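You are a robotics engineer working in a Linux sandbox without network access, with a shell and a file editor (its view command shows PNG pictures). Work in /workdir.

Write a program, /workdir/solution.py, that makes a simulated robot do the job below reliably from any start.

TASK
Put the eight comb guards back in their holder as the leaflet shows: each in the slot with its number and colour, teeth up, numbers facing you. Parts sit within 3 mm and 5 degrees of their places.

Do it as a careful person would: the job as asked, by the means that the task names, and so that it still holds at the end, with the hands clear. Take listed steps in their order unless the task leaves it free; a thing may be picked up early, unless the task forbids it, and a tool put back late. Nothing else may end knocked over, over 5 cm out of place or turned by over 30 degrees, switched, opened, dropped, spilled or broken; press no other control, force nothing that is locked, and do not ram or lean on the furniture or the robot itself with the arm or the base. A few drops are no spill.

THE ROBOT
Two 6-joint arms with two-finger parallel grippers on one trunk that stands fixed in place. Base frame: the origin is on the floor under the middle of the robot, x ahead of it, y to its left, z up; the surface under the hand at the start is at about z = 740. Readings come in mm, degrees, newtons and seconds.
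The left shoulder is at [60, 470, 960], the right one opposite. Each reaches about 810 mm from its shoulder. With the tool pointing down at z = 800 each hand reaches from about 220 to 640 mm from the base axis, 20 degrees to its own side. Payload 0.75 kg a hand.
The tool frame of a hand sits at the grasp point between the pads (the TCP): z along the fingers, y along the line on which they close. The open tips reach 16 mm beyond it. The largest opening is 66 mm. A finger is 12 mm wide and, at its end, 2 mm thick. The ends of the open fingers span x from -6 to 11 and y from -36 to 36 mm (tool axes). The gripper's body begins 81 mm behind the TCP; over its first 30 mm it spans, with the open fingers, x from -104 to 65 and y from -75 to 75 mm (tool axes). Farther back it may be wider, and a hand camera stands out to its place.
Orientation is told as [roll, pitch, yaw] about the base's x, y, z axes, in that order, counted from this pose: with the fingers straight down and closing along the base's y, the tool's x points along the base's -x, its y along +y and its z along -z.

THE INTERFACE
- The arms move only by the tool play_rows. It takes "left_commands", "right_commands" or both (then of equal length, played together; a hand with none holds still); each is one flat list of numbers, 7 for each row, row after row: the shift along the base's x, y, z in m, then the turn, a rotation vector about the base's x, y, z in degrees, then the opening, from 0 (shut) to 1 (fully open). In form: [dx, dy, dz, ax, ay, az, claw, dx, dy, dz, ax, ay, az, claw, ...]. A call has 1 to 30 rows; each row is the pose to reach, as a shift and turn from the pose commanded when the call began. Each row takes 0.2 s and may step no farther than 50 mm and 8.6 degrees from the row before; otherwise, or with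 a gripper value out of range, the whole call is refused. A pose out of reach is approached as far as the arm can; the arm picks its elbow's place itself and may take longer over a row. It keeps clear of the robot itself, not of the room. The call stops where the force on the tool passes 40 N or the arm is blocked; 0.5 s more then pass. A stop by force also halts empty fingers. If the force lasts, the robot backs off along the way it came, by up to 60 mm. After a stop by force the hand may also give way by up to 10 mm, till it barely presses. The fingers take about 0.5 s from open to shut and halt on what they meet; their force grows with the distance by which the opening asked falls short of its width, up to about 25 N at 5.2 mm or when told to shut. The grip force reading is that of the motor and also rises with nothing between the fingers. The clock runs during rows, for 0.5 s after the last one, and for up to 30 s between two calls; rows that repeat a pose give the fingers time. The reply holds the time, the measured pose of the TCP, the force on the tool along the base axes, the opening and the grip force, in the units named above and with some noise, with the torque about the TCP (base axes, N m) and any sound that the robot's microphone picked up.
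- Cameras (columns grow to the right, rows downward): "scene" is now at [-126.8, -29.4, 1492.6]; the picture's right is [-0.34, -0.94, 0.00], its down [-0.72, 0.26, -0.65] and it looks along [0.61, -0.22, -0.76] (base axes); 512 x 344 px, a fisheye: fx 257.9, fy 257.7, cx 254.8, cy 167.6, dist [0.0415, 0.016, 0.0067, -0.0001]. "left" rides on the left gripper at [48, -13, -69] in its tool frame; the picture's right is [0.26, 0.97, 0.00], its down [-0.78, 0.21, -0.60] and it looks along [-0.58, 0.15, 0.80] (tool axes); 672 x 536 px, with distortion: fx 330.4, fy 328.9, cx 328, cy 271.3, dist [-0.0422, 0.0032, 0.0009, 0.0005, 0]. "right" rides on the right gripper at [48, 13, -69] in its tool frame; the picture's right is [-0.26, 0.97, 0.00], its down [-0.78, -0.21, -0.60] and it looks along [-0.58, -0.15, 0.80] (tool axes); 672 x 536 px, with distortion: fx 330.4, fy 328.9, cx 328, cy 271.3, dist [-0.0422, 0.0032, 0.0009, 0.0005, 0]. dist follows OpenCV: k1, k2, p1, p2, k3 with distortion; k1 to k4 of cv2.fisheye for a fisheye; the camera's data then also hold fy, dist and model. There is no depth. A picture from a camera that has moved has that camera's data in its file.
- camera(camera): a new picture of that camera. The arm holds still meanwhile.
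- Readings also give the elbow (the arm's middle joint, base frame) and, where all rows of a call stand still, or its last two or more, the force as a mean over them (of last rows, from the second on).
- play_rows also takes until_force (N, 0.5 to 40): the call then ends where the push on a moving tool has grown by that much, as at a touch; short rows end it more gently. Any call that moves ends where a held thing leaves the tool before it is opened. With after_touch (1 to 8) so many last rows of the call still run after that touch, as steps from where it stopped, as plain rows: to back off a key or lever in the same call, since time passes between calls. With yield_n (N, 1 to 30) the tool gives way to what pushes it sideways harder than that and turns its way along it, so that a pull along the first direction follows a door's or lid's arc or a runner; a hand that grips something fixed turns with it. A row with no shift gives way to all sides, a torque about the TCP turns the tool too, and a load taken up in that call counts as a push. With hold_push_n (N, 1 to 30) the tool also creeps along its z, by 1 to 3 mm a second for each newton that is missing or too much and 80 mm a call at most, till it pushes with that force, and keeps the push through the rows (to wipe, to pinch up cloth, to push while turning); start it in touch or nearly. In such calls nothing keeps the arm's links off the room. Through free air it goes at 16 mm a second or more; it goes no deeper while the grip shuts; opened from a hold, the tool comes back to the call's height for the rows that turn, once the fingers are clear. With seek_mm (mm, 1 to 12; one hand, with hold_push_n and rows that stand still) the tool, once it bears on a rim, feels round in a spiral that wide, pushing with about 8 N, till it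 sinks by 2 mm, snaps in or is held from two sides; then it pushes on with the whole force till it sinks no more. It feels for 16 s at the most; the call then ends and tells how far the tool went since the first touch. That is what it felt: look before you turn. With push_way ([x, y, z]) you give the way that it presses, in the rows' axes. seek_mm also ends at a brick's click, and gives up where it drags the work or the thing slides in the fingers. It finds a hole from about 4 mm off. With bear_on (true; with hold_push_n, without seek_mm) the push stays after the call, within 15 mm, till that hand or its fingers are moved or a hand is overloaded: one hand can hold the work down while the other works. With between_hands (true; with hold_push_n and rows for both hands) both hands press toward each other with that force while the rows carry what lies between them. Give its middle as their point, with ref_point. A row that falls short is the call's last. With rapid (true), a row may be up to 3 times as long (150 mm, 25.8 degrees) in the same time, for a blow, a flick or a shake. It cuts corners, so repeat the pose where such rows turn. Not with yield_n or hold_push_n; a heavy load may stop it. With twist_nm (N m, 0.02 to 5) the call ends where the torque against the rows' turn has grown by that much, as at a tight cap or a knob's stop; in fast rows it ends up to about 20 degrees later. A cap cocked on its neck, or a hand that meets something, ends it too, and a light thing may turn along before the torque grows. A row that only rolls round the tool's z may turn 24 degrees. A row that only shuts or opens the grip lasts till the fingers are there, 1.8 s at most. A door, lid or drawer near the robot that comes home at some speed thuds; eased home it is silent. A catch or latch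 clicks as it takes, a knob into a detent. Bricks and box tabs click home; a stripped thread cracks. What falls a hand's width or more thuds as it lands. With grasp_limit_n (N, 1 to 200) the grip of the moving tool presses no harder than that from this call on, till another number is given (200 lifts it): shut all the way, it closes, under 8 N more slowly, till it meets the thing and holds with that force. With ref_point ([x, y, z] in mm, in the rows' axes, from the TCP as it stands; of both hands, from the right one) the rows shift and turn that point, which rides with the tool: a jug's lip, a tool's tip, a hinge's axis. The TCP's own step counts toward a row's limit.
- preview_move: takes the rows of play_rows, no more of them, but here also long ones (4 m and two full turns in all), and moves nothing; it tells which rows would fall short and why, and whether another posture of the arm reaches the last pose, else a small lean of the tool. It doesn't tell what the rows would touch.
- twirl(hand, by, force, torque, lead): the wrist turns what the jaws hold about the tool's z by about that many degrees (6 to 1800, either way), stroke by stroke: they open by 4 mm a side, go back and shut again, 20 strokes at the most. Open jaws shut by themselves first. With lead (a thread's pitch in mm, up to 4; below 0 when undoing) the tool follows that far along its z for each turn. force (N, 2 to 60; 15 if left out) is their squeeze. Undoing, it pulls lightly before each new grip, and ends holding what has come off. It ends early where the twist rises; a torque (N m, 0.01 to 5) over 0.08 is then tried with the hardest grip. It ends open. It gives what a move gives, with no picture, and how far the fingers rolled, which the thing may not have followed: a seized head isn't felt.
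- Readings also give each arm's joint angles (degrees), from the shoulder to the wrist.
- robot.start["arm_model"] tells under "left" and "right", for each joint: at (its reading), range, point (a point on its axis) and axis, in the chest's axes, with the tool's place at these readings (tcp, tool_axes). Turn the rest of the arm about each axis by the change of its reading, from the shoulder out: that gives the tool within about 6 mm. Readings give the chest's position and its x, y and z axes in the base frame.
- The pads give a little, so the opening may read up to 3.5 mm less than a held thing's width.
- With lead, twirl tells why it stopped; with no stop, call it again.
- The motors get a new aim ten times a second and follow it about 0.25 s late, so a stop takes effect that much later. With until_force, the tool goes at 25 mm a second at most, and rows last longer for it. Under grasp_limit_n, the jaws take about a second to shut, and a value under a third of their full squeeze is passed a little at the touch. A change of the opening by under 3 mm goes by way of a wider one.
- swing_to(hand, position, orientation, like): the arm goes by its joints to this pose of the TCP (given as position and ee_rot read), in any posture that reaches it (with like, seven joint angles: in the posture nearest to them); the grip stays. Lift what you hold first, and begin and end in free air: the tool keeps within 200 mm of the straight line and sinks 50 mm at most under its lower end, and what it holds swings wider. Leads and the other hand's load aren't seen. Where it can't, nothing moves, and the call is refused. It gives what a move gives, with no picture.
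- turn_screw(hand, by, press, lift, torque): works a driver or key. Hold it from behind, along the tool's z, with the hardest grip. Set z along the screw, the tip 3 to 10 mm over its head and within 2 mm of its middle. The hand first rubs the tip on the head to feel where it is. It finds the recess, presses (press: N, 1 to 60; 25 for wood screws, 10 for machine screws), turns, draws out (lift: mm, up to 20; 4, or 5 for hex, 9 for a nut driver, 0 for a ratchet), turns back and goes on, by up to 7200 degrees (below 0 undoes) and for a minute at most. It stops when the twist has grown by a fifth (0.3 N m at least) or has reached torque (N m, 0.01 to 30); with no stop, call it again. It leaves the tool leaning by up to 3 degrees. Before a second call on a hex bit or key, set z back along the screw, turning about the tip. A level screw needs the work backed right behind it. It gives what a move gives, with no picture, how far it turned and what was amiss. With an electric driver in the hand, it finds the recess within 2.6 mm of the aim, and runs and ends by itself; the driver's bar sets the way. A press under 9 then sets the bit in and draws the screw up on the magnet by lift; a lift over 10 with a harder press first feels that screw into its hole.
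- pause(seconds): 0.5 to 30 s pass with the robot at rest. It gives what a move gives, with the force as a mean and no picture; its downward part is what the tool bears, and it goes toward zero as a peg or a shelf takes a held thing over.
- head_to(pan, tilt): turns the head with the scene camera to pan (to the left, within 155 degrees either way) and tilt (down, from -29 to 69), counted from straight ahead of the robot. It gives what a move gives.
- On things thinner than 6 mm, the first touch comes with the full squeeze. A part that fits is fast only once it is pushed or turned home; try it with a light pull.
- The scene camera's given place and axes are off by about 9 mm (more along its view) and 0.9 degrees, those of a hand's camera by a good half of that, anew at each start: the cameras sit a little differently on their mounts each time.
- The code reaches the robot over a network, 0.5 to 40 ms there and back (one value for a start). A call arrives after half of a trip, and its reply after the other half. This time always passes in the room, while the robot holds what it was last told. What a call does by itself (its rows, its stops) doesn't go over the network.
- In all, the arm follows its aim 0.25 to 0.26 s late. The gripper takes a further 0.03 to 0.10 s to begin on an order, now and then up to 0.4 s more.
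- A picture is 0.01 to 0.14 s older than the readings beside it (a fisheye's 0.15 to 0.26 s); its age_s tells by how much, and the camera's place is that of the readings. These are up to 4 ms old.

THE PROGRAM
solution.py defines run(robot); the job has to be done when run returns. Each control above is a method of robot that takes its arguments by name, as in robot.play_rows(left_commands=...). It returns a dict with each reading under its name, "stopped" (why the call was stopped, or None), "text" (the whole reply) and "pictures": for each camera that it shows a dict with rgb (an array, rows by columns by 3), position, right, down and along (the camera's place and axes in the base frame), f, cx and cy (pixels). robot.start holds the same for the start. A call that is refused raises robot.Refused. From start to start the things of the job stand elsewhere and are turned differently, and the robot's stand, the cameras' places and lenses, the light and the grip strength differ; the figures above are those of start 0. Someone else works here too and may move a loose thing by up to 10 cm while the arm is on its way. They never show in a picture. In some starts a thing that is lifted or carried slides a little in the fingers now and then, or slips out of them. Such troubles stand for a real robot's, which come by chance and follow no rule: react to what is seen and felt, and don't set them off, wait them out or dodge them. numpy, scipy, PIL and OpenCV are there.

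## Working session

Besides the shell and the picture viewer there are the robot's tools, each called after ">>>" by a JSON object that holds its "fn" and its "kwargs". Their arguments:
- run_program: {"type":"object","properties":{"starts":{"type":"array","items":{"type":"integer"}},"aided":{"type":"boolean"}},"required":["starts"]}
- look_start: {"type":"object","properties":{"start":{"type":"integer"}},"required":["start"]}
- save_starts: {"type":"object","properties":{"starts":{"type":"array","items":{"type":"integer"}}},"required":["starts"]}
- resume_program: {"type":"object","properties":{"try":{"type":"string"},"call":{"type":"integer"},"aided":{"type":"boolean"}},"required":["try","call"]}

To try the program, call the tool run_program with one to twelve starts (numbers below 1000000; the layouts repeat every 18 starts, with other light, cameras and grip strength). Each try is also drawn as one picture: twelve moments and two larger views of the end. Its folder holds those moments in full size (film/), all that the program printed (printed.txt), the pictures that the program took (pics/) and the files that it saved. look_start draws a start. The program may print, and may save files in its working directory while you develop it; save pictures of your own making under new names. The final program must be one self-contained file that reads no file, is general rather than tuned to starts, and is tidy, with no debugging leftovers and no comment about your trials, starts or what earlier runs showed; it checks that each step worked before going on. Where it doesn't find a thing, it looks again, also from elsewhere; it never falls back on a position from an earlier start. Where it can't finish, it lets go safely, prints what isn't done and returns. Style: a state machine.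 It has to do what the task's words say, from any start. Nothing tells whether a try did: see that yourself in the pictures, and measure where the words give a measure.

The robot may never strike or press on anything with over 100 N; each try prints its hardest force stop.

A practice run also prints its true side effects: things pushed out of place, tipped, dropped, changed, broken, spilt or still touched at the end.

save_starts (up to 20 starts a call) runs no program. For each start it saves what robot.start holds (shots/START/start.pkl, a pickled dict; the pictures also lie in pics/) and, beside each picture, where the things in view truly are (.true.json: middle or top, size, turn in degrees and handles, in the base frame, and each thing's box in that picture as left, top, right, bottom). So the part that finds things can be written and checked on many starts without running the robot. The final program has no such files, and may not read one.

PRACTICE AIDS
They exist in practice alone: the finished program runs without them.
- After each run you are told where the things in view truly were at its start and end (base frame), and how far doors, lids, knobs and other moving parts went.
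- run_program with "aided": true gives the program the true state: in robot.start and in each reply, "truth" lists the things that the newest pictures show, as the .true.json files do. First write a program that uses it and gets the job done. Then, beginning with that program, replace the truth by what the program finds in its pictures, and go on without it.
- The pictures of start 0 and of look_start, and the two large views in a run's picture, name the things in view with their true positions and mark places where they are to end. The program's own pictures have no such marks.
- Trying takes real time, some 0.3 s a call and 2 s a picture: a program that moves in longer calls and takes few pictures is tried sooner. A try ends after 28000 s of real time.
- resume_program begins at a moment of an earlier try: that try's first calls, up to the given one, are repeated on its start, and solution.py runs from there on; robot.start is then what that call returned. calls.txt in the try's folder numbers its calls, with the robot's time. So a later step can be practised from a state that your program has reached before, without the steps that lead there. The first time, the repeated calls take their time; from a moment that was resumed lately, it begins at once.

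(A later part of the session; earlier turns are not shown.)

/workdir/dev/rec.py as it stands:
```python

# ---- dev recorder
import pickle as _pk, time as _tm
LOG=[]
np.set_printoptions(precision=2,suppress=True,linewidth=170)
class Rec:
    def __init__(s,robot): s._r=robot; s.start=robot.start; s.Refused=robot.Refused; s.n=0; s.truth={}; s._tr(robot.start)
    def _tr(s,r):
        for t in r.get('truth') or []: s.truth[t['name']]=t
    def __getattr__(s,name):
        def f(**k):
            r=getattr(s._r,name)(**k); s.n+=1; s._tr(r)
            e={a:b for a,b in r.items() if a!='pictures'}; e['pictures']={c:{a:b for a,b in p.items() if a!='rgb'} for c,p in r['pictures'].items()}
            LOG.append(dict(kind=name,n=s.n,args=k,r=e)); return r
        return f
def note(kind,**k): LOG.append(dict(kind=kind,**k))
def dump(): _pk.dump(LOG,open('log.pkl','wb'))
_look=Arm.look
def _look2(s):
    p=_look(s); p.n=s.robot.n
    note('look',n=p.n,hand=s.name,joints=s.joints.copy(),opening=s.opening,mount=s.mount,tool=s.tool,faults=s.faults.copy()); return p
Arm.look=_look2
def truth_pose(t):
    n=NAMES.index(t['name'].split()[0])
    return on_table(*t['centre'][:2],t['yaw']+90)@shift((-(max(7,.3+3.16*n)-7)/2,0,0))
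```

```bash
cd /workdir; export OMP_NUM_THREADS=1; sed -i "s/m=re.search(r'\\\\((.\*), (.\*)\\\\) (.\*) (True|False) q (.\*)',l)/m=re.search(r'\\\\((.*), (.*)\\\\) (.*) (True|False) q (.*)',re.sub(r'np.float64\\\\(([^)]*)\\\\)',r'\\\\1',l))/" tmp/s2.py; python tmp/s2.py 021 022 026 027 028
```

```text
Traceback (most recent call last):
  File "/workdir/tmp/s2.py", line 11, in <module>
    m=re.search(r'\((.*), (.*)\) (.*) (True|False) q (.*)',re.sub(r'np.float64\(([^)]*)\)',r'\1',l)); seq.append((float(m[1]),float(m[2]),np.array(m[3].split(),float),np.array(m[5].split(),float),int(w[0])))
                                                                                                                              ~~~~~^^^^^^
ValueError: could not convert string to float: 'np.int64(0)'
```

```bash
cd /workdir && ls && wc -l src/*.py && cat dev/mk.sh && cat tmp/s2.py && cat tmp/sum.sh
```

```text
dev
pics
runs
shots
solution.py
src
start0
tmp
  193 src/a_geometry.py
  188 src/b_shapes.py
  257 src/c_vision.py
  250 src/d_finding.py
  116 src/e_arm.py
  145 src/f_room.py
  261 src/g_plan.py
  607 src/h_job.py
 2017 total
#!/bin/sh
cd /workdir; cat src/*.py dev/rec.py "$@" > solution.py
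import sys,glob,re,collections,numpy as np
np.set_printoptions(precision=2,suppress=True,linewidth=170)
A=[]
for pre in sys.argv[1:]:
  for d in sorted(glob.glob('/workdir/runs/%s_*'%pre)):
    seq=[]; mv=None
    for l in open(d+'/trace.txt'):
        w=l.split()
        if w[1]=='carry' and w[3]=='line_up': mv=(w[5],w[6],w[7]); seq=[]
        elif w[1]=='over':
            m=re.search(r'\((.*), (.*)\) (.*) (True|False) q (.*)',re.sub(r'np.float64\(([^)]*)\)',r'\1',l)); seq.append((float(m[1]),float(m[2]),np.array(m[3].split(),float),np.array(m[5].split(),float),int(w[0])))
        elif w[1]=='lower': A.append((d.split('start')[-1],mv,seq,w[3]))
print(len(A),'attempts',sum(a[3]=='back_out' for a in A),'back')
for arm in('left','right'):
  for back in(0,1):
    S=[a for a in A if a[1][1]==arm and (a[1][0] in('orange','blue','red','white'))==back]
    e16=np.array([[s[2] for s in a[2] if s[0]==16][-1][3:] for a in S]); e6=np.array([[s[2] for s in a[2] if s[0]==6][0][3:] for a in S]); ok=np.array([a[3]=='release' for a in S])
    e0=np.array([a[2][-1][2][3:] for a in S])
    print(arm,'back' if back else 'front',len(S),'fail',(~ok).sum(),'e16',e16.mean(0),e16.std(0),'e6',e6[ok].mean(0),e6[ok].std(0),'e0',e0[ok].mean(0))
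for a in A:
    if a[3]=='back_out': print(a[0],*a[1],'q3 %.0f'%a[2][0][3][1],' | '.join('%g: %.1f %.1f h%.1f'%(s[0],*s[2][3:5],s[2][5]+s[0]) for s in a[2]))
h=np.array([s[2][5]+s[0] for a in A for s in a[2] if s[0]==6 ]); print(np.histogram(h,np.arange(2,16))[0])
cd /workdir; for d in runs/$1_*; do echo -n "$(basename $d | cut -c10-) back $(grep -c ' back_out ->' $d/trace.txt) forget $(grep -c forget $d/trace.txt) anyhow $(grep -c anyhow $d/trace.txt) moves $(grep -c '== choose approach' $d/trace.txt) overs $(grep -c ' over (' $d/trace.txt) search "; grep ' search ->\| calibrate ->' $d/trace.txt | awk '{printf "%s ",$1}'; echo; done
```

```bash
cd /workdir && cat src/h_job.py
```

```text
# ---------------------------------------------------------------- the job

MOST_MOVES, MOST_SETBACKS = 9, 40
# How far behind the middle of its slot a guard is aimed, at the first attempt and at each later one.
ASIDES = 0, 0.6, -0.6, 1.2, -1.2


class Job:
    """The state machine. Each state is a method that returns the next state, or None at the end.

    once        find_holder > calibrate
    each move   overview > (search) > choose > approach > grip > carry
                  to the table: set_down > release
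                  to the slot:  line_up > lower > release, or back_out > carry
    at the end  choose > inspect > finish
    A setback in any state leads to recover.
    """

    def __init__(self, robot):
        self.robot = robot
        self.arms = [Arm(robot, name) for name in SIDES]
        self.chance = np.random.default_rng(0)
        self.room = self.planner = self.scene_camera = self.last_scene = None
        self.move = self.waiting = self.goal = self.guard_seen = self.holder_seen = None
        self.holding = False
        self.catches = 0
        self.hints = {number: [] for number in LEAFLET_ORDER}
        self.guesses = {number: [] for number in LEAFLET_ORDER}
        self.handled = set()
        self.moves = dict.fromkeys(LEAFLET_ORDER, 0)
        self.searches = dict.fromkeys(LEAFLET_ORDER, 0)
        self.setbacks = self.inspections = 0

    def run(self):
        state = self.find_holder
        while state is not None:
            try:
                state = state()
            except (Setback, ValueError, self.robot.Refused) as trouble:
                print(f"{state.__name__}: {trouble}")
                self.setbacks += 1
                if self.setbacks > MOST_SETBACKS + 10:
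                    break
                state = self.recover if self.setbacks < MOST_SETBACKS else self.finish
        undone = [NAMES[number] for number in LEAFLET_ORDER if self.room is None or number not in self.room.seated]
        print("Not in the holder: " + ", ".join(undone) if undone else "All eight guards are in the holder.")

    # ---- states

    def find_holder(self):
        """Take the arms out of the view and find the holder and the leaflet, turning the head if need be."""
        for arm in self.arms:
            arm.swing(arm.rest)
            arm.parked = True
        for pan, tilt in ((0, 50), (-15, 50), (15, 50), (0, 40), (0, 60)):
            self.robot.head_to(pan=pan, tilt=tilt)
            picture = self.scene()
            (holder, holder_score), (leaflet, leaflet_score) = find_fixtures(picture)
            if min(holder_score, leaflet_score) > 0.8:
                self.room, self.scene_camera = Room(holder, leaflet, free_width(picture, holder)), picture.camera
                self.planner = Planner(self.room, self.arms)
                return self.calibrate
        print("The holder and its leaflet are not to be seen.")
        return None

    def calibrate(self):
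        """Learn how each camera sits on its hand and how each arm's readings are off, by looking at the holder."""
        sightings, views = [], []
        for arm in self.arms:
            self.learn_mount(arm)
            for _ in range(3):
                for joints in self.holder_views(arm):
                    self.travel(arm, joints)
                    picture = arm.look()
                    fit = sight_holder(picture, self.room.holder)
                    if fit.share > LIKELY:
                        sightings.append((arm.side, arm.joints, inverse(arm.tool) @ fit.pose))
                        views.append((picture, inverse(fit.pose) @ picture.camera))
                sightings = self.learn_faults(sightings)
                if sum(side == arm.side for side, _, _ in sightings) >= 5:
                    break
            else:
                print(f"The {arm.name} hand can't make out the holder.")
                return self.finish
        for picture, camera in views:
            picture.camera = self.room.holder @ camera
        self.room.leaflet = sight_leaflet([picture for picture, _ in views], self.room.leaflet)
        return self.overview

    def overview(self):
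        """With the arms out of the way, see whether the loose guards are still where they were."""
        self.park_all()
        picture = self.scene()
        for number in self.room.loose - self.handled:
            if has_changed(self.last_scene, picture, guard_hull(number), self.room.guards[number]):
                self.forget(number)
        self.last_scene, self.handled = picture, set()
        for number in self.missing():
            self.hints[number] += patches(picture, number, self.room)[:3]
        return self.search if self.missing() else self.choose

    def search(self):
        """Look closely wherever a missing guard was or its colour was seen, and then all over the table."""
        right, left = self.room.sides
        sweep = [np.array([x, y, TABLE]) for y in np.linspace(left - 160, right + 160, 5) for x in (340, 600)]
        sweep.sort(key=lambda point: -length(point - self.room.leaflet[:3, 3]))
        followed = []
        while self.missing():
            leads = self.leads(followed)
            if leads and len(followed) < 30:
                followed.append(leads[0])
                self.examine(*leads[0])
            elif sweep:
                self.notice(self.look_at(sweep.pop(), 290))
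            else:
                for number in self.missing():
                    self.searches[number] += 1
                    self.hints[number] = []
                return self.overview
        return self.choose

    def choose(self):
        """Plan the next move for the first guard, in the leaflet's order, that isn't in its slot."""
        for number in LEAFLET_ORDER:
            if number in self.room.loose and self.moves[number] < MOST_MOVES:
                self.move, self.waiting = self.planner.next_move(number)
                if self.move is None:
                    self.move, self.waiting = Planner(replace(self.room, seated=set()), self.arms).next_move(number)
                if self.move is not None and self.moves[self.move.number] < MOST_MOVES:
                    self.moves[self.move.number] += 1
                    return self.approach
                self.moves[number] += MOST_MOVES // 2 + 1
                self.forget(number)
                return self.overview
        return self.inspect

    def approach(self):
        """Bring the open hand near the guard, and see that the guard is still there."""
        number, arm, grasp = self.move.number, self.move.arm, self.move.grasp
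        expected = self.room.guards[number]
        self.goal = arm, expected @ grasp.hold
        self.travel(arm, self.lookout(arm, expected @ grasp.hold))
        arm.set_opening(grasp.opening)
        self.guard_seen = place = self.sight_guard(arm.look(), number, expected)
        if max(unlike(place, expected)) > 9:
            return self.choose
        arm.go(place @ grasp.hold @ shift(-HOVER * Z), place @ grasp.hold @ shift(-22 * Z))
        return self.grip

    def grip(self):
        """Correct by a last look, shut the fingers, lift, and see that the guard has come along."""
        number, arm, grasp = self.move.number, self.move.arm, self.move.grasp
        place = self.sight_guard(arm.look(), number, self.guard_seen)
        if max(unlike(place, self.guard_seen)) > 9:
            raise Setback(f"the {NAMES[number]} guard has moved")
        arm.go(place @ grasp.hold @ shift(-14 * Z), place @ grasp.hold, step=2.5)
        self.move.grasp = replace(grasp, hold=inverse(place) @ arm.tool)
        arm.set_opening(0, rows=3)
        if abs(arm.opening + 1 - grasp.width) > 6:
            self.forget(number)
            raise Setback(f"the fingers missed the {NAMES[number]} guard")
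        self.holding, self.catches = True, 0
        self.handled.add(number)
        self.room.seated.discard(number)
        arm.go(shift(LIFT * Z) @ arm.tool, step=5)
        self.check_hold()
        return self.carry

    def carry(self):
        """Take the guard to just over its target; plan anew if it has slid in the fingers."""
        move = self.take_up(self.planner.move_held(self.move, self.waiting))
        tool = move.target @ move.grasp.hold
        self.goal = move.arm, tool
        tool = shift((RIM + 8) * Z) @ tool @ shift(-30 * Z) if move.to_slot else shift(LIFT * Z) @ tool
        self.travel(move.arm, move.arm.aim(tool))
        if self.check_hold()[1]:
            return self.carry
        self.holder_seen = self.room.holder
        return self.line_up if move.to_slot else self.set_down

    def set_down(self):
        """Lower the guard till the table holds the hand up."""
        move, arm = self.move, self.move.arm
        arm.go(shift(6 * Z) @ move.target @ move.grasp.hold, step=5)
        if self.check_hold()[1]:
            arm.go(shift(LIFT * Z) @ arm.tool)
            return self.carry
        for depth in (2, 5):
            tool = shift(-depth * Z) @ move.target @ move.grasp.hold
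            arm.go(tool, step=2)
            if arm.tool[2, 3] > tool[2, 3] + 1.5:
                break
        return self.release

    def line_up(self):
        """Hold the guard just over its slot and correct by sight."""
        for _ in range(3):
            error, slid = self.hold_over_slot(RIM + 4, ASIDES[self.catches])
            if slid:
                return self.back_out
            if (np.abs(error) < (1.5, 1.5, 1.2, 0.9, 1.6, 4)).all():
                break
        return self.lower

    def lower(self):
        """Lower the guard to its seat by sight, unless it catches on the rim."""
        goal, halts = RIM - 6, 0
        for _ in range(4):
            error, slid = self.hold_over_slot(goal, ASIDES[self.catches] * (goal > 0))
            height = goal + error[5]
            halts += height > RIM - 1.5
            if slid or halts > 1 or length(error[:3]) > 3.5:
                return self.back_out
            if height < 2.5:
                break
            if height < RIM - 1.5:
                goal = 0 if goal > 0 else max(goal - height / 2, -4)
        return self.release if height < RIM - 4 else self.back_out

    def back_out(self):
        """Lift the guard clear of the slot, to try again a little to the side or with another grasp."""
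        move, arm = self.move, self.move.arm
        self.catches += 1
        lifted = shift(max(RIM + 8 - self.height_in_slot(), 0) * Z) @ arm.tool
        arm.go(lifted, lifted @ shift(-30 * Z), step=5)
        if self.catches < len(ASIDES):
            return self.carry
        self.take_up(self.planner.put_away(move, self.waiting))
        raise Setback(f"the {NAMES[move.number]} guard won't go into its slot")

    def release(self):
        """Let go, draw back and see how the guard stands."""
        move, arm = self.move, self.move.arm
        place = arm.tool @ inverse(move.grasp.hold)
        self.holding, self.goal = False, None
        self.room.guards[move.number] = self.room.slot(move.number) if move.to_slot else settled(move.number, place)
        arm.set_opening(SNUG if move.to_slot else move.grasp.opening, rows=4)
        arm.go(shift(Z) @ arm.tool @ shift(-HOVER * Z), step=6)
        picture = arm.look()
        if move.to_slot:
            self.check_seat(picture, move.number)
        else:
            self.sight_guard(picture, move.number, self.room.guards[move.number])
        return self.overview

    def recover(self):
        """Get the hands into free air after a setback, and go on from what is there."""
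        if self.room is None:
            return self.find_holder
        if self.goal is not None:
            self.planner.shunned.append(self.goal)
            self.goal = None
        for arm in self.arms:
            if not arm.parked:
                self.withdraw(arm)
        if self.holding:
            self.check_hold()
            return self.carry
        return self.overview if all(arm.faults.any() for arm in self.arms) else self.calibrate

    def inspect(self):
        """Look the filled holder over once more."""
        self.inspections += 1
        for side in SIDES.values():
            numbers = [number for number in self.room.seated if slot(number)[1, 3] * side > 0]
            if numbers:
                picture = self.look_at(carry(self.room.holder, np.array([(10, 60 * side, 55)]))[0], 200,
                                       facing=self.room.holder[:3, 0])
                for number in numbers:
                    self.check_seat(picture, number, glance=True)
        undone = [number for number in set(LEAFLET_ORDER) - self.room.seated
                  if self.moves[number] < MOST_MOVES and self.searches[number] < 2]
        return self.overview if undone and self.inspections < 4 else self.finish

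    def finish(self):
        """Leave the hands empty and clear of everything."""
        if self.holding:
            self.let_go()
        self.park_all()

    # ---- moving

    def take_up(self, move):
        """Go on with this move of the held guard, or let go of the guard if the move can't be made."""
        if move.cost >= NEVER:
            self.let_go()
            raise Setback(f"there is no place for the {NAMES[move.number]} guard as it is held")
        self.move = move
        return move

    def travel(self, arm, joints):
        """Take this arm to these joint angles; only one arm is out at a time."""
        for other in self.arms:
            if other is not arm:
                self.park(other)
        self.steer(arm, joints)

    def carries(self, arm):
        return self.holding and arm is self.move.arm

    def load(self, arm):
        """The hand with the guard that it may hold, and all that they must not touch."""
        solids = hand_solids(arm.side, arm.opening)
        if not self.carries(arm):
            return Bodies(solids), self.room.obstacles()
        held = [Solid(carry(inverse(self.move.grasp.hold), part.corners)) for part in guard_solids(self.move.number)]
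        return Bodies(solids + held), self.room.obstacles([self.move.number])

    def steer(self, arm, joints):
        stops = [arm.joints] + find_way(arm, joints, *self.load(arm), keep_high=not self.carries(arm))
        arm.follow(np.concatenate([joint_steps(start, end) for start, end in zip(stops, stops[1:])]))

    def park(self, arm):
        if not arm.parked:
            self.steer(arm, arm.rest)
            arm.swing(arm.rest)
            arm.parked = True

    def park_all(self):
        for arm in self.arms:
            self.park(arm)

    def withdraw(self, arm):
        """Back the hand out of whatever it is near, lift it, and take up the robot's commanded pose again."""
        carrying = self.carries(arm)
        if carrying and arm.opening < self.move.grasp.width - 7:
            self.lose_hold()
        elif not carrying and arm.tool[2, 3] < TABLE + 110:
            arm.set_opening(max(arm.opening + 4, NARROW if self.move is None else self.move.grasp.opening), rows=2)
            arm.go(arm.tool @ shift(-25 * Z))
        arm.go(shift(np.clip(TABLE + (110 if self.holding else 140) - arm.tool[2, 3], 1, None) * Z) @ arm.tool)
        arm.swing(np.clip(arm.joints, *STOPS))

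    def let_go(self):
        """Lower the held guard onto whatever is under it and open the hand."""
        move, arm = self.move, self.move.arm
        bodies, obstacles = self.load(arm)
        way = shift(np.outer(np.arange(0, 300, 2), -Z)) @ arm.tool
        arm.go(way[(bodies.clearance(way, obstacles) < 1).argmax()], step=5)
        self.lose_hold()
        arm.set_opening(move.grasp.opening, rows=4)
        self.withdraw(arm)

    def headroom(self, arm, tools, enough):
        """How far the open hand stays from things, and from any guard that may stand on the table unseen."""
        return hand_bodies(arm.side, OPEN).clearance(tools, self.room.obstacles() + [GUARD_LAYER], enough)

    def lookout(self, arm, tool):
        """Joint angles on the way to this grip from which the guard is in view, with the hand still high."""
        tools = np.array([shift(up * Z) @ tool @ shift(-back * Z)
                          for up, back in product((0, 20, 40, 60), (HOVER, 75, 100))])
        hand, joints = hand_bodies(arm.side, WIDE), arm.aim(tools)
        able = (leeway(joints) > 0) & (np.abs(joints - joints[0]).max(1) < 50)
        free = (hand.clearance(tools, [GUARD_LAYER]) > 3) & (hand.clearance(tools, self.room.obstacles(), 12) >= 12)
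        return joints[(able & free).argmax()]

    def hold_over_slot(self, height, aside):
        """Bring the guard to this height over its seat; gives how far it is seen to be off, and whether it slid."""
        move, arm = self.move, self.move.arm
        seat = shift((aside, 0, height)) @ inverse(self.room.holder) @ move.target
        arm.go(self.holder_seen @ seat @ move.grasp.hold, step=4)
        picture, slid = self.check_hold()
        place = arm.tool @ inverse(move.grasp.hold)
        self.holder_seen = self.sight_holder_near(picture, {**self.room.guards, move.number: place})
        return gap(self.holder_seen @ seat, place), slid

    def height_in_slot(self):
        return (self.move.arm.tool @ inverse(self.move.grasp.hold))[2, 3] - self.move.target[2, 3]

    # ---- looking

    def scene(self):
        self.robot.pause(seconds=0.5)
        picture = Picture(self.robot.camera(camera="scene")["pictures"]["scene"], self.scene_camera)
        picture.wood = np.median(np.r_[table_colours(picture), self.arms[0].woods[:1]], 0)
        return picture

    def learn_mount(self, arm):
        """Find the camera's pose on the hand from how it sees the fingers against the table."""
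        best = 0
        for x, y in ((330, 300), (300, 200), (380, 380)):
            self.travel(arm, joints_for(arm.side, pose(about(Y, 20) @ DOWN, (x, y * arm.side, 950))))
            shots = []
            for opening in (40, OPEN):
                arm.set_opening(opening)
                picture = arm.look()
                picture.clear[:] = 1
                shots.append((picture, arm.opening))
            mount, quality = calibrate_mount(arm.side, shots)
            if quality > best:
                arm.mount, best = mount, quality
            if best > 0.8:
                break

    def holder_views(self, arm):
        """Seven postures, as unlike as may be, from which the hand sees the holder."""
        count = 2500
        heading, lean, roll, back = self.chance.uniform((0, 0, 0, 130), (360, 60, 360, 260), (count, 4)).T
        tools = pose(about(Z, heading) @ about(Y, -lean) @ about(Z, roll) @ DOWN, self.room.holder[:3, 3] + 20 * Z)
        tools = tools @ shift(-4 * X - np.outer(back, Z))
        joints = joints_for(arm.side, tools)
        able = (leeway(joints) > 8) & (joints[:, 2] > 36) & (np.abs(joints[:, 5]) < 130)
        joints = joints[able][self.headroom(arm, tools[able], 60) > 38]
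        if len(joints) < 7:
            raise Setback(f"the {arm.name} hand can't get near the holder")
        spread = joints * (4, 4, 3, 1, 2, 0.3)
        chosen = [length(spread - np.median(spread, 0)).argmin()]
        while len(chosen) < 7:
            chosen.append(length(spread[:, None] - spread[chosen]).min(1).argmax())
        return sorted(joints[chosen], key=lambda angles: angles[5])

    def learn_faults(self, sightings):
        """Bring the arms, the holder and the scene camera into agreement; gives the sightings that agree."""
        while len(sightings) >= 3:
            holder, faults, misses = solve_faults(self.room.holder, sightings)
            if misses.max() < 6:
                change = holder @ inverse(self.room.holder)
                self.room.holder, self.room.leaflet = holder, change @ self.room.leaflet
                self.scene_camera = change @ self.scene_camera
                for arm in self.arms:
                    arm.faults = faults[arm.side]
                break
            del sightings[misses.argmax()]
        return sightings

    def look_at(self, point, distance, facing=None, avoid=()):
        """A hand's picture of this point, if possible along the facing direction and not from the avoided ones."""
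        heading, lean, roll, scale = self.chance.uniform((0, 10, 0, 0.85), (360, 50, 360, 1.25), (1500, 4)).T
        cameras = pose(about(Z, heading) @ about(Y, -lean) @ about(Z, roll) @ DOWN, point)
        cameras = cameras @ shift(np.outer(-distance * scale, Z))
        rays = cameras[:, :3, 2]
        cost = scale + ramp(lean, 32, 0) + sum(ramp(angle_between(rays, ray), 45, 0) for ray in avoid)
        if facing is not None:
            cost = cost + 2 * ramp(np.abs(rays @ facing), 0.55, 0)
        for solid, place in self.room.holder_parts() + [(LEAFLET_SOLID, self.room.leaflet)]:
            local = carry(inverse(place), np.r_[[point], cameras[:, :3, 3]])
            cost = cost + 2 * solid.hides(local[0], local[1:], 0)
        views = []
        for arm in self.arms:
            tools = cameras @ inverse(arm.mount)
            joints = joints_for(arm.side, tools)
            able = np.flatnonzero((leeway(joints) > 6) & (joints[:, 2] > 36))
            able = able[self.headroom(arm, tools[able], 20) >= 20]
            way = np.abs(joints - arm.joints).max(1)
            total = cost + way / 150 + 0.4 * ramp(leeway(joints), 20, 5) + 0.2 * arm.parked
            views += [(total[index], arm, tools[index]) for index in able]
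        if not views:
            return None
        _, arm, tool = min(views, key=lambda view: view[0])
        self.travel(arm, arm.aim(tool))
        if arm.opening < SNUG:
            arm.set_opening(OPEN)
        return arm.look()

    def missing(self):
        return [number for number in LEAFLET_ORDER if number not in self.room.guards and self.searches[number] < 2]

    def forget(self, number):
        """Count a guard as missing; it is looked for first where it was."""
        if number in self.room.guards:
            self.hints[number] = 2 * [middle_of(self.room.guards.pop(number))]
        self.room.seated.discard(number)

    def leads(self, followed):
        """The guards' numbers and the points at which to look for them, the most hopeful first."""
        def doubt(lead):
            number, point = lead
            support = sum(length(point - other) < 40 for other in self.hints[number])
            return self.is_explained(point), number == WHITE, -support

        fresh = [(number, point) for number in self.missing() for point in self.hints[number]
                 if not any(other == number and length(point - done) < 35 for other, done in followed)]
        return sorted(fresh, key=doubt)

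    def is_explained(self, point):
        return any(length(point - middle_of(place)) < 45 for place in self.room.guards.values())

    def spotter(self, picture, number):
        return Spotter(picture, number, self.room.things(without=[number]))

    def accept(self, number, place):
        self.room.guards[number], self.hints[number], self.guesses[number] = settled(number, place), [], []

    def fits_at(self, picture, number, point):
        """The best fit of a resting guard near this point, and its lead over any that is turned otherwise."""
        spotter = self.spotter(picture, number)
        fits = spotter.search(point, rests(number)[:1])
        if fits[0].share < SURE:
            fits = sorted(fits + spotter.search(point, rests(number)[1:]), key=lambda fit: -fit.share)
        rivals = [fit.share for fit in fits if unlike(fit.pose, fits[0].pose)[0] > 25]
        return fits[0], fits[0].share - max(rivals, default=0)

    def believes(self, picture, number, fit, lead):
        """Accept a fit that is plain, or a fair one that agrees with one from another direction.

        lead is how much better the fit is than its rivals.
        """
        if (fit.share < (FAINT if lead > 0.1 else LIKELY) or fit.seen < 150 or not self.room.can_hold(number, fit.pose)
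                or not self.spotter(picture, number).has_its_colour(fit.pose)):
            return False
        ray = middle_of(fit.pose) - picture.camera[:3, 3]
        agreed = any(angle_between(ray, other_ray) > 20 and max(unlike(fit.pose, other)) < 8
                     for other, other_ray in self.guesses[number])
        self.guesses[number].append((fit.pose, ray))
        if agreed or (fit.share > SURE and lead > 0.08):
            self.accept(number, fit.pose)
        return number in self.room.guards

    def notice(self, picture, but=None):
        """Take note of missing guards in a hand's picture: of those that are plain to see, and of hints."""
        for number in self.missing() if picture is not None else ():
            eye, points = picture.camera[:3, 3], patches(picture, number, self.room)[:2]
            self.hints[number] += [point for point in points if length(point - eye) < 480]
            for point in points if number != but else ():
                in_plain_view = length(point - eye) < 270 and picture.shows(picture.project(point[None]), 60)[0]
                if (in_plain_view and not self.is_explained(point)
                        and self.believes(picture, number, *self.fits_at(picture, number, point))):
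                    break

    def examine(self, number, point):
        """Look at this point from up to four sides till the guard's pose is plain."""
        rays, facing = [], None
        for _ in range(4):
            picture = self.look_at(point, 185, facing, rays)
            if picture is None:
                return
            rays.append(picture.camera[:3, 2])
            self.notice(picture, but=number)
            near = [other for other in patches(picture, number, self.room) if length(other - point) < 70]
            if not near and number != WHITE and len(rays) == 1:
                return
            point = near[0] if near else point
            if length(point - self.room.slot(number)[:3, 3]) < 70 and self.check_seat(picture, number):
                return
            fit, lead = self.fits_at(picture, number, point)
            nothing_there = fit.share < FAINT and (not near or self.is_explained(point))
            if self.believes(picture, number, fit, lead) or nothing_there:
                return
            if fit.share < SURE - 0.1 and near and len(rays) > 1:
                guesses = [place for place, _ in self.guesses[number]]
                leaning = self.spotter(picture, number).search_anyhow(point, guesses)
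                if self.believes(picture, number, leaning, lead=leaning.share - fit.share):
                    return
            facing = fit.pose[:3, 0] if abs(fit.pose[2, 0]) < 0.5 and fit.share > LIKELY else None

    def sight_guard(self, picture, number, expected):
        """The pose of a guard that the hand is near; if it isn't there, that is a setback."""
        spotter = self.spotter(picture, number)
        level = any(angle_between(expected[2, :3], rest[2, :3]) < 4 for rest in rests(number))
        fit = spotter.either_way_round(spotter.track(expected, Z, (-16, -8, 0, 8, 16), level), level)
        if not spotter.bears_out(fit):
            self.forget(number)
            self.notice(picture)
            raise Setback(f"the {NAMES[number]} guard isn't where it was")
        self.accept(number, fit.pose)
        return fit.pose

    def sight_holder_near(self, picture, guards):
        """The holder's pose as this picture shows it, which differs from the known one by the arm's error."""
        blockers = [(solid, place) for number, place in guards.items() for solid in guard_solids(number)]
        fit = fit_shape(picture, holder_shape(), self.room.holder, (7, 5, 3, 2, 2), (0.5, 1.5), blockers, level=True)
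        return fit.pose if fit.share > FAINT / 2 else self.room.holder

    def lose_hold(self):
        """Count the guard as missing, and look for it first on the table under the hand."""
        move = self.move
        self.room.guards[move.number] = move.arm.tool @ inverse(move.grasp.hold)
        self.forget(move.number)
        self.hints[move.number][0][2] = TABLE + 15
        self.holding, self.goal = False, None

    def check_hold(self):
        """See how the guard sits in the fingers; gives the picture and whether it has slid."""
        move, arm = self.move, self.move.arm
        if arm.opening < move.grasp.width - 7:
            self.lose_hold()
            raise Setback(f"the {NAMES[move.number]} guard has slipped out")
        picture, expected = arm.look(), arm.tool @ inverse(move.grasp.hold)
        spotter = self.spotter(picture, move.number)
        fit = spotter.track(expected, arm.tool[:3, 1], (-40, -30, -20, -12, -6, 0, 6, 12, 20, 30, 40), play=8)
        if fit.share < FAINT:
            return picture, False
        move.grasp = replace(move.grasp, hold=inverse(fit.pose) @ arm.tool)
        return picture, max(unlike(fit.pose, expected)) > 4

    def check_seat(self, picture, number, glance=False):
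        """Whether the guard is seen to stand in its slot; at a glance, only a plain fault counts."""
        if picture is None:
            return True
        seat = self.sight_holder_near(picture, {**self.room.guards, number: self.room.slot(number)}) @ slot(number)
        spotter = self.spotter(picture, number)
        fit = spotter.either_way_round(spotter.track(seat, seat[:3, 1], (-30, -20, -10, 0, 10, 20, 30), enough=LIKELY))
        degrees, mm = unlike(fit.pose, seat)
        in_place = degrees < 4 and mm < 2.8 and spotter.bears_out(fit)
        if in_place or (glance and fit.share < SURE and spotter.has_its_colour(seat)):
            self.room.guards[number] = self.room.slot(number)
            self.room.seated.add(number)
            return True
        self.forget(number)
        self.believes(picture, number, fit, lead=fit.share - LIKELY)
        return False


def run(robot):
    Job(robot).run()
```

```bash
cd /workdir && export OMP_NUM_THREADS=1 OPENBLAS_NUM_THREADS=1 && sed -i "s/re.sub(r'np.float64\\\\((\[^)\]\*)\\\\)'/re.sub(r'np.(?:float|int)64\\\\(([^)]*)\\\\)'/" tmp/s2.py && grep -n "re.sub" tmp/s2.py && python tmp/s2.py 021 022 026 027 028
```

```text
11:            m=re.search(r'\((.*), (.*)\) (.*) (True|False) q (.*)',re.sub(r'np.(?:float|int)64\(([^)]*)\)',r'\1',l)); seq.append((float(m[1]),float(m[2]),np.array(m[3].split(),float),np.array(m[5].split(),float),int(w[0])))
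419 attempts 11 back
left front 97 fail 3 e16 [-0.07  0.15 -0.63] [0.51 0.74 1.05] e6 [0.22 0.3  0.11] [0.23 0.34 1.37] e0 [0.63 0.14 0.62]
left back 121 fail 6 e16 [-0.12 -0.04 -1.12] [0.52 0.76 1.46] e6 [ 0.19  0.28 -0.05] [0.35 0.38 1.58] e0 [0.56 0.05 0.46]
right front 110 fail 0 e16 [-0.08 -0.27 -0.98] [0.53 0.7  1.27] e6 [ 0.19 -0.27  0.26] [0.3  0.31 1.42] e0 [ 0.52 -0.06  0.55]
right back 91 fail 2 e16 [-0.15 -0.08 -0.92] [0.58 0.79 1.79] e6 [ 0.23 -0.25 -0.25] [0.27 0.47 1.81] e0 [ 0.42 -0.05  0.43]
58 blue right W30@39u q3 37 16: -1.3 -0.4 h14.7 | 16: -0.1 -1.3 h9.8 | 16: 1.0 0.7 h17.8 | 6: 0.4 -0.5 h4.3 | 0: 0.8 2.1 h8.0 | 0: 0.9 2.2 h8.0 | 0: 2.8 4.1 h11.2 | 6: 0.2 -0.5 h7.2
106 yellow left W29@37u q3 80 16: -0.4 0.2 h15.3 | 6: 1.5 -1.1 h10.4 | 0: 1.5 -1.0 h10.4 | 0: 1.4 -0.9 h10.7
110 red left W50@44u q3 31 16: 0.1 -1.6 h16.8 | 16: -1.3 1.4 h11.5 | 16: 1.3 0.0 h18.3 | 6: 0.2 0.5 h6.6 | 0: 1.1 -0.5 h3.4 | 0: 0.8 -0.5 h2.4 | 0: 1.2 -0.5 h5.4 | 0: 1.1 -0.5 h3.1
138 teal left W42@38u q3 71 16: 1.5 1.5 h15.1 | 16: 0.4 -0.7 h15.3 | 6: 2.1 -1.7 h11.0 | 6: 2.2 -1.7 h11.0
140 orange left W30@37u q3 63 16: -0.1 -0.8 h15.5 | 6: 1.8 -1.4 h10.8 | 6: 1.6 -1.2 h10.5
149 orange left W30@36u q3 58 16: 1.2 -0.5 h16.1 | 16: 1.1 0.1 h17.7 | 16: -1.0 -0.3 h13.3 | 6: 1.4 -0.9 h10.3 | 0: 1.4 -0.8 h10.3 | -4: 0.1 -0.4 h7.0
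151 blue left W50@37u q3 62 16: 1.5 -0.4 h17.1 | 16: -0.6 -0.5 h15.0 | 6: 1.1 -1.1 h10.2 | 0: 1.2 -1.0 h10.2 | -4: 1.4 -1.0 h10.4 | -4: 1.6 -1.0 h10.5
153 teal left W39@37u q3 54 16: 0.1 -0.8 h14.2 | 6: 1.4 -1.0 h11.2 | 6: 1.7 -1.2 h10.4 | 0: 1.8 -1.2 h10.3 | -4: 1.8 -1.3 h10.4
162 red left W60@39u q3 47 16: -1.6 2.3 h11.6 | 16: 0.6 -0.1 h15.9 | 6: 1.5 -0.7 h10.0 | 0: 1.0 -1.4 h10.3 | -4: 1.9 -1.5 h10.5 | -4: 2.2 -1.7 h10.8
163 blue left W29@52u q3 34 16: -1.2 -1.5 h18.3 | 16: -0.6 -0.2 h14.7 | 6: 0.6 -1.5 h11.0 | 6: 2.1 -1.3 h12.9
166 blue right W30@39u q3 37 16: -0.6 -0.0 h19.3 | 6: 2.5 2.3 h15.4 | 6: 1.3 1.4 h11.1
[  4  23  60 114 118  48  22  13  14   5   2   0   0]
```

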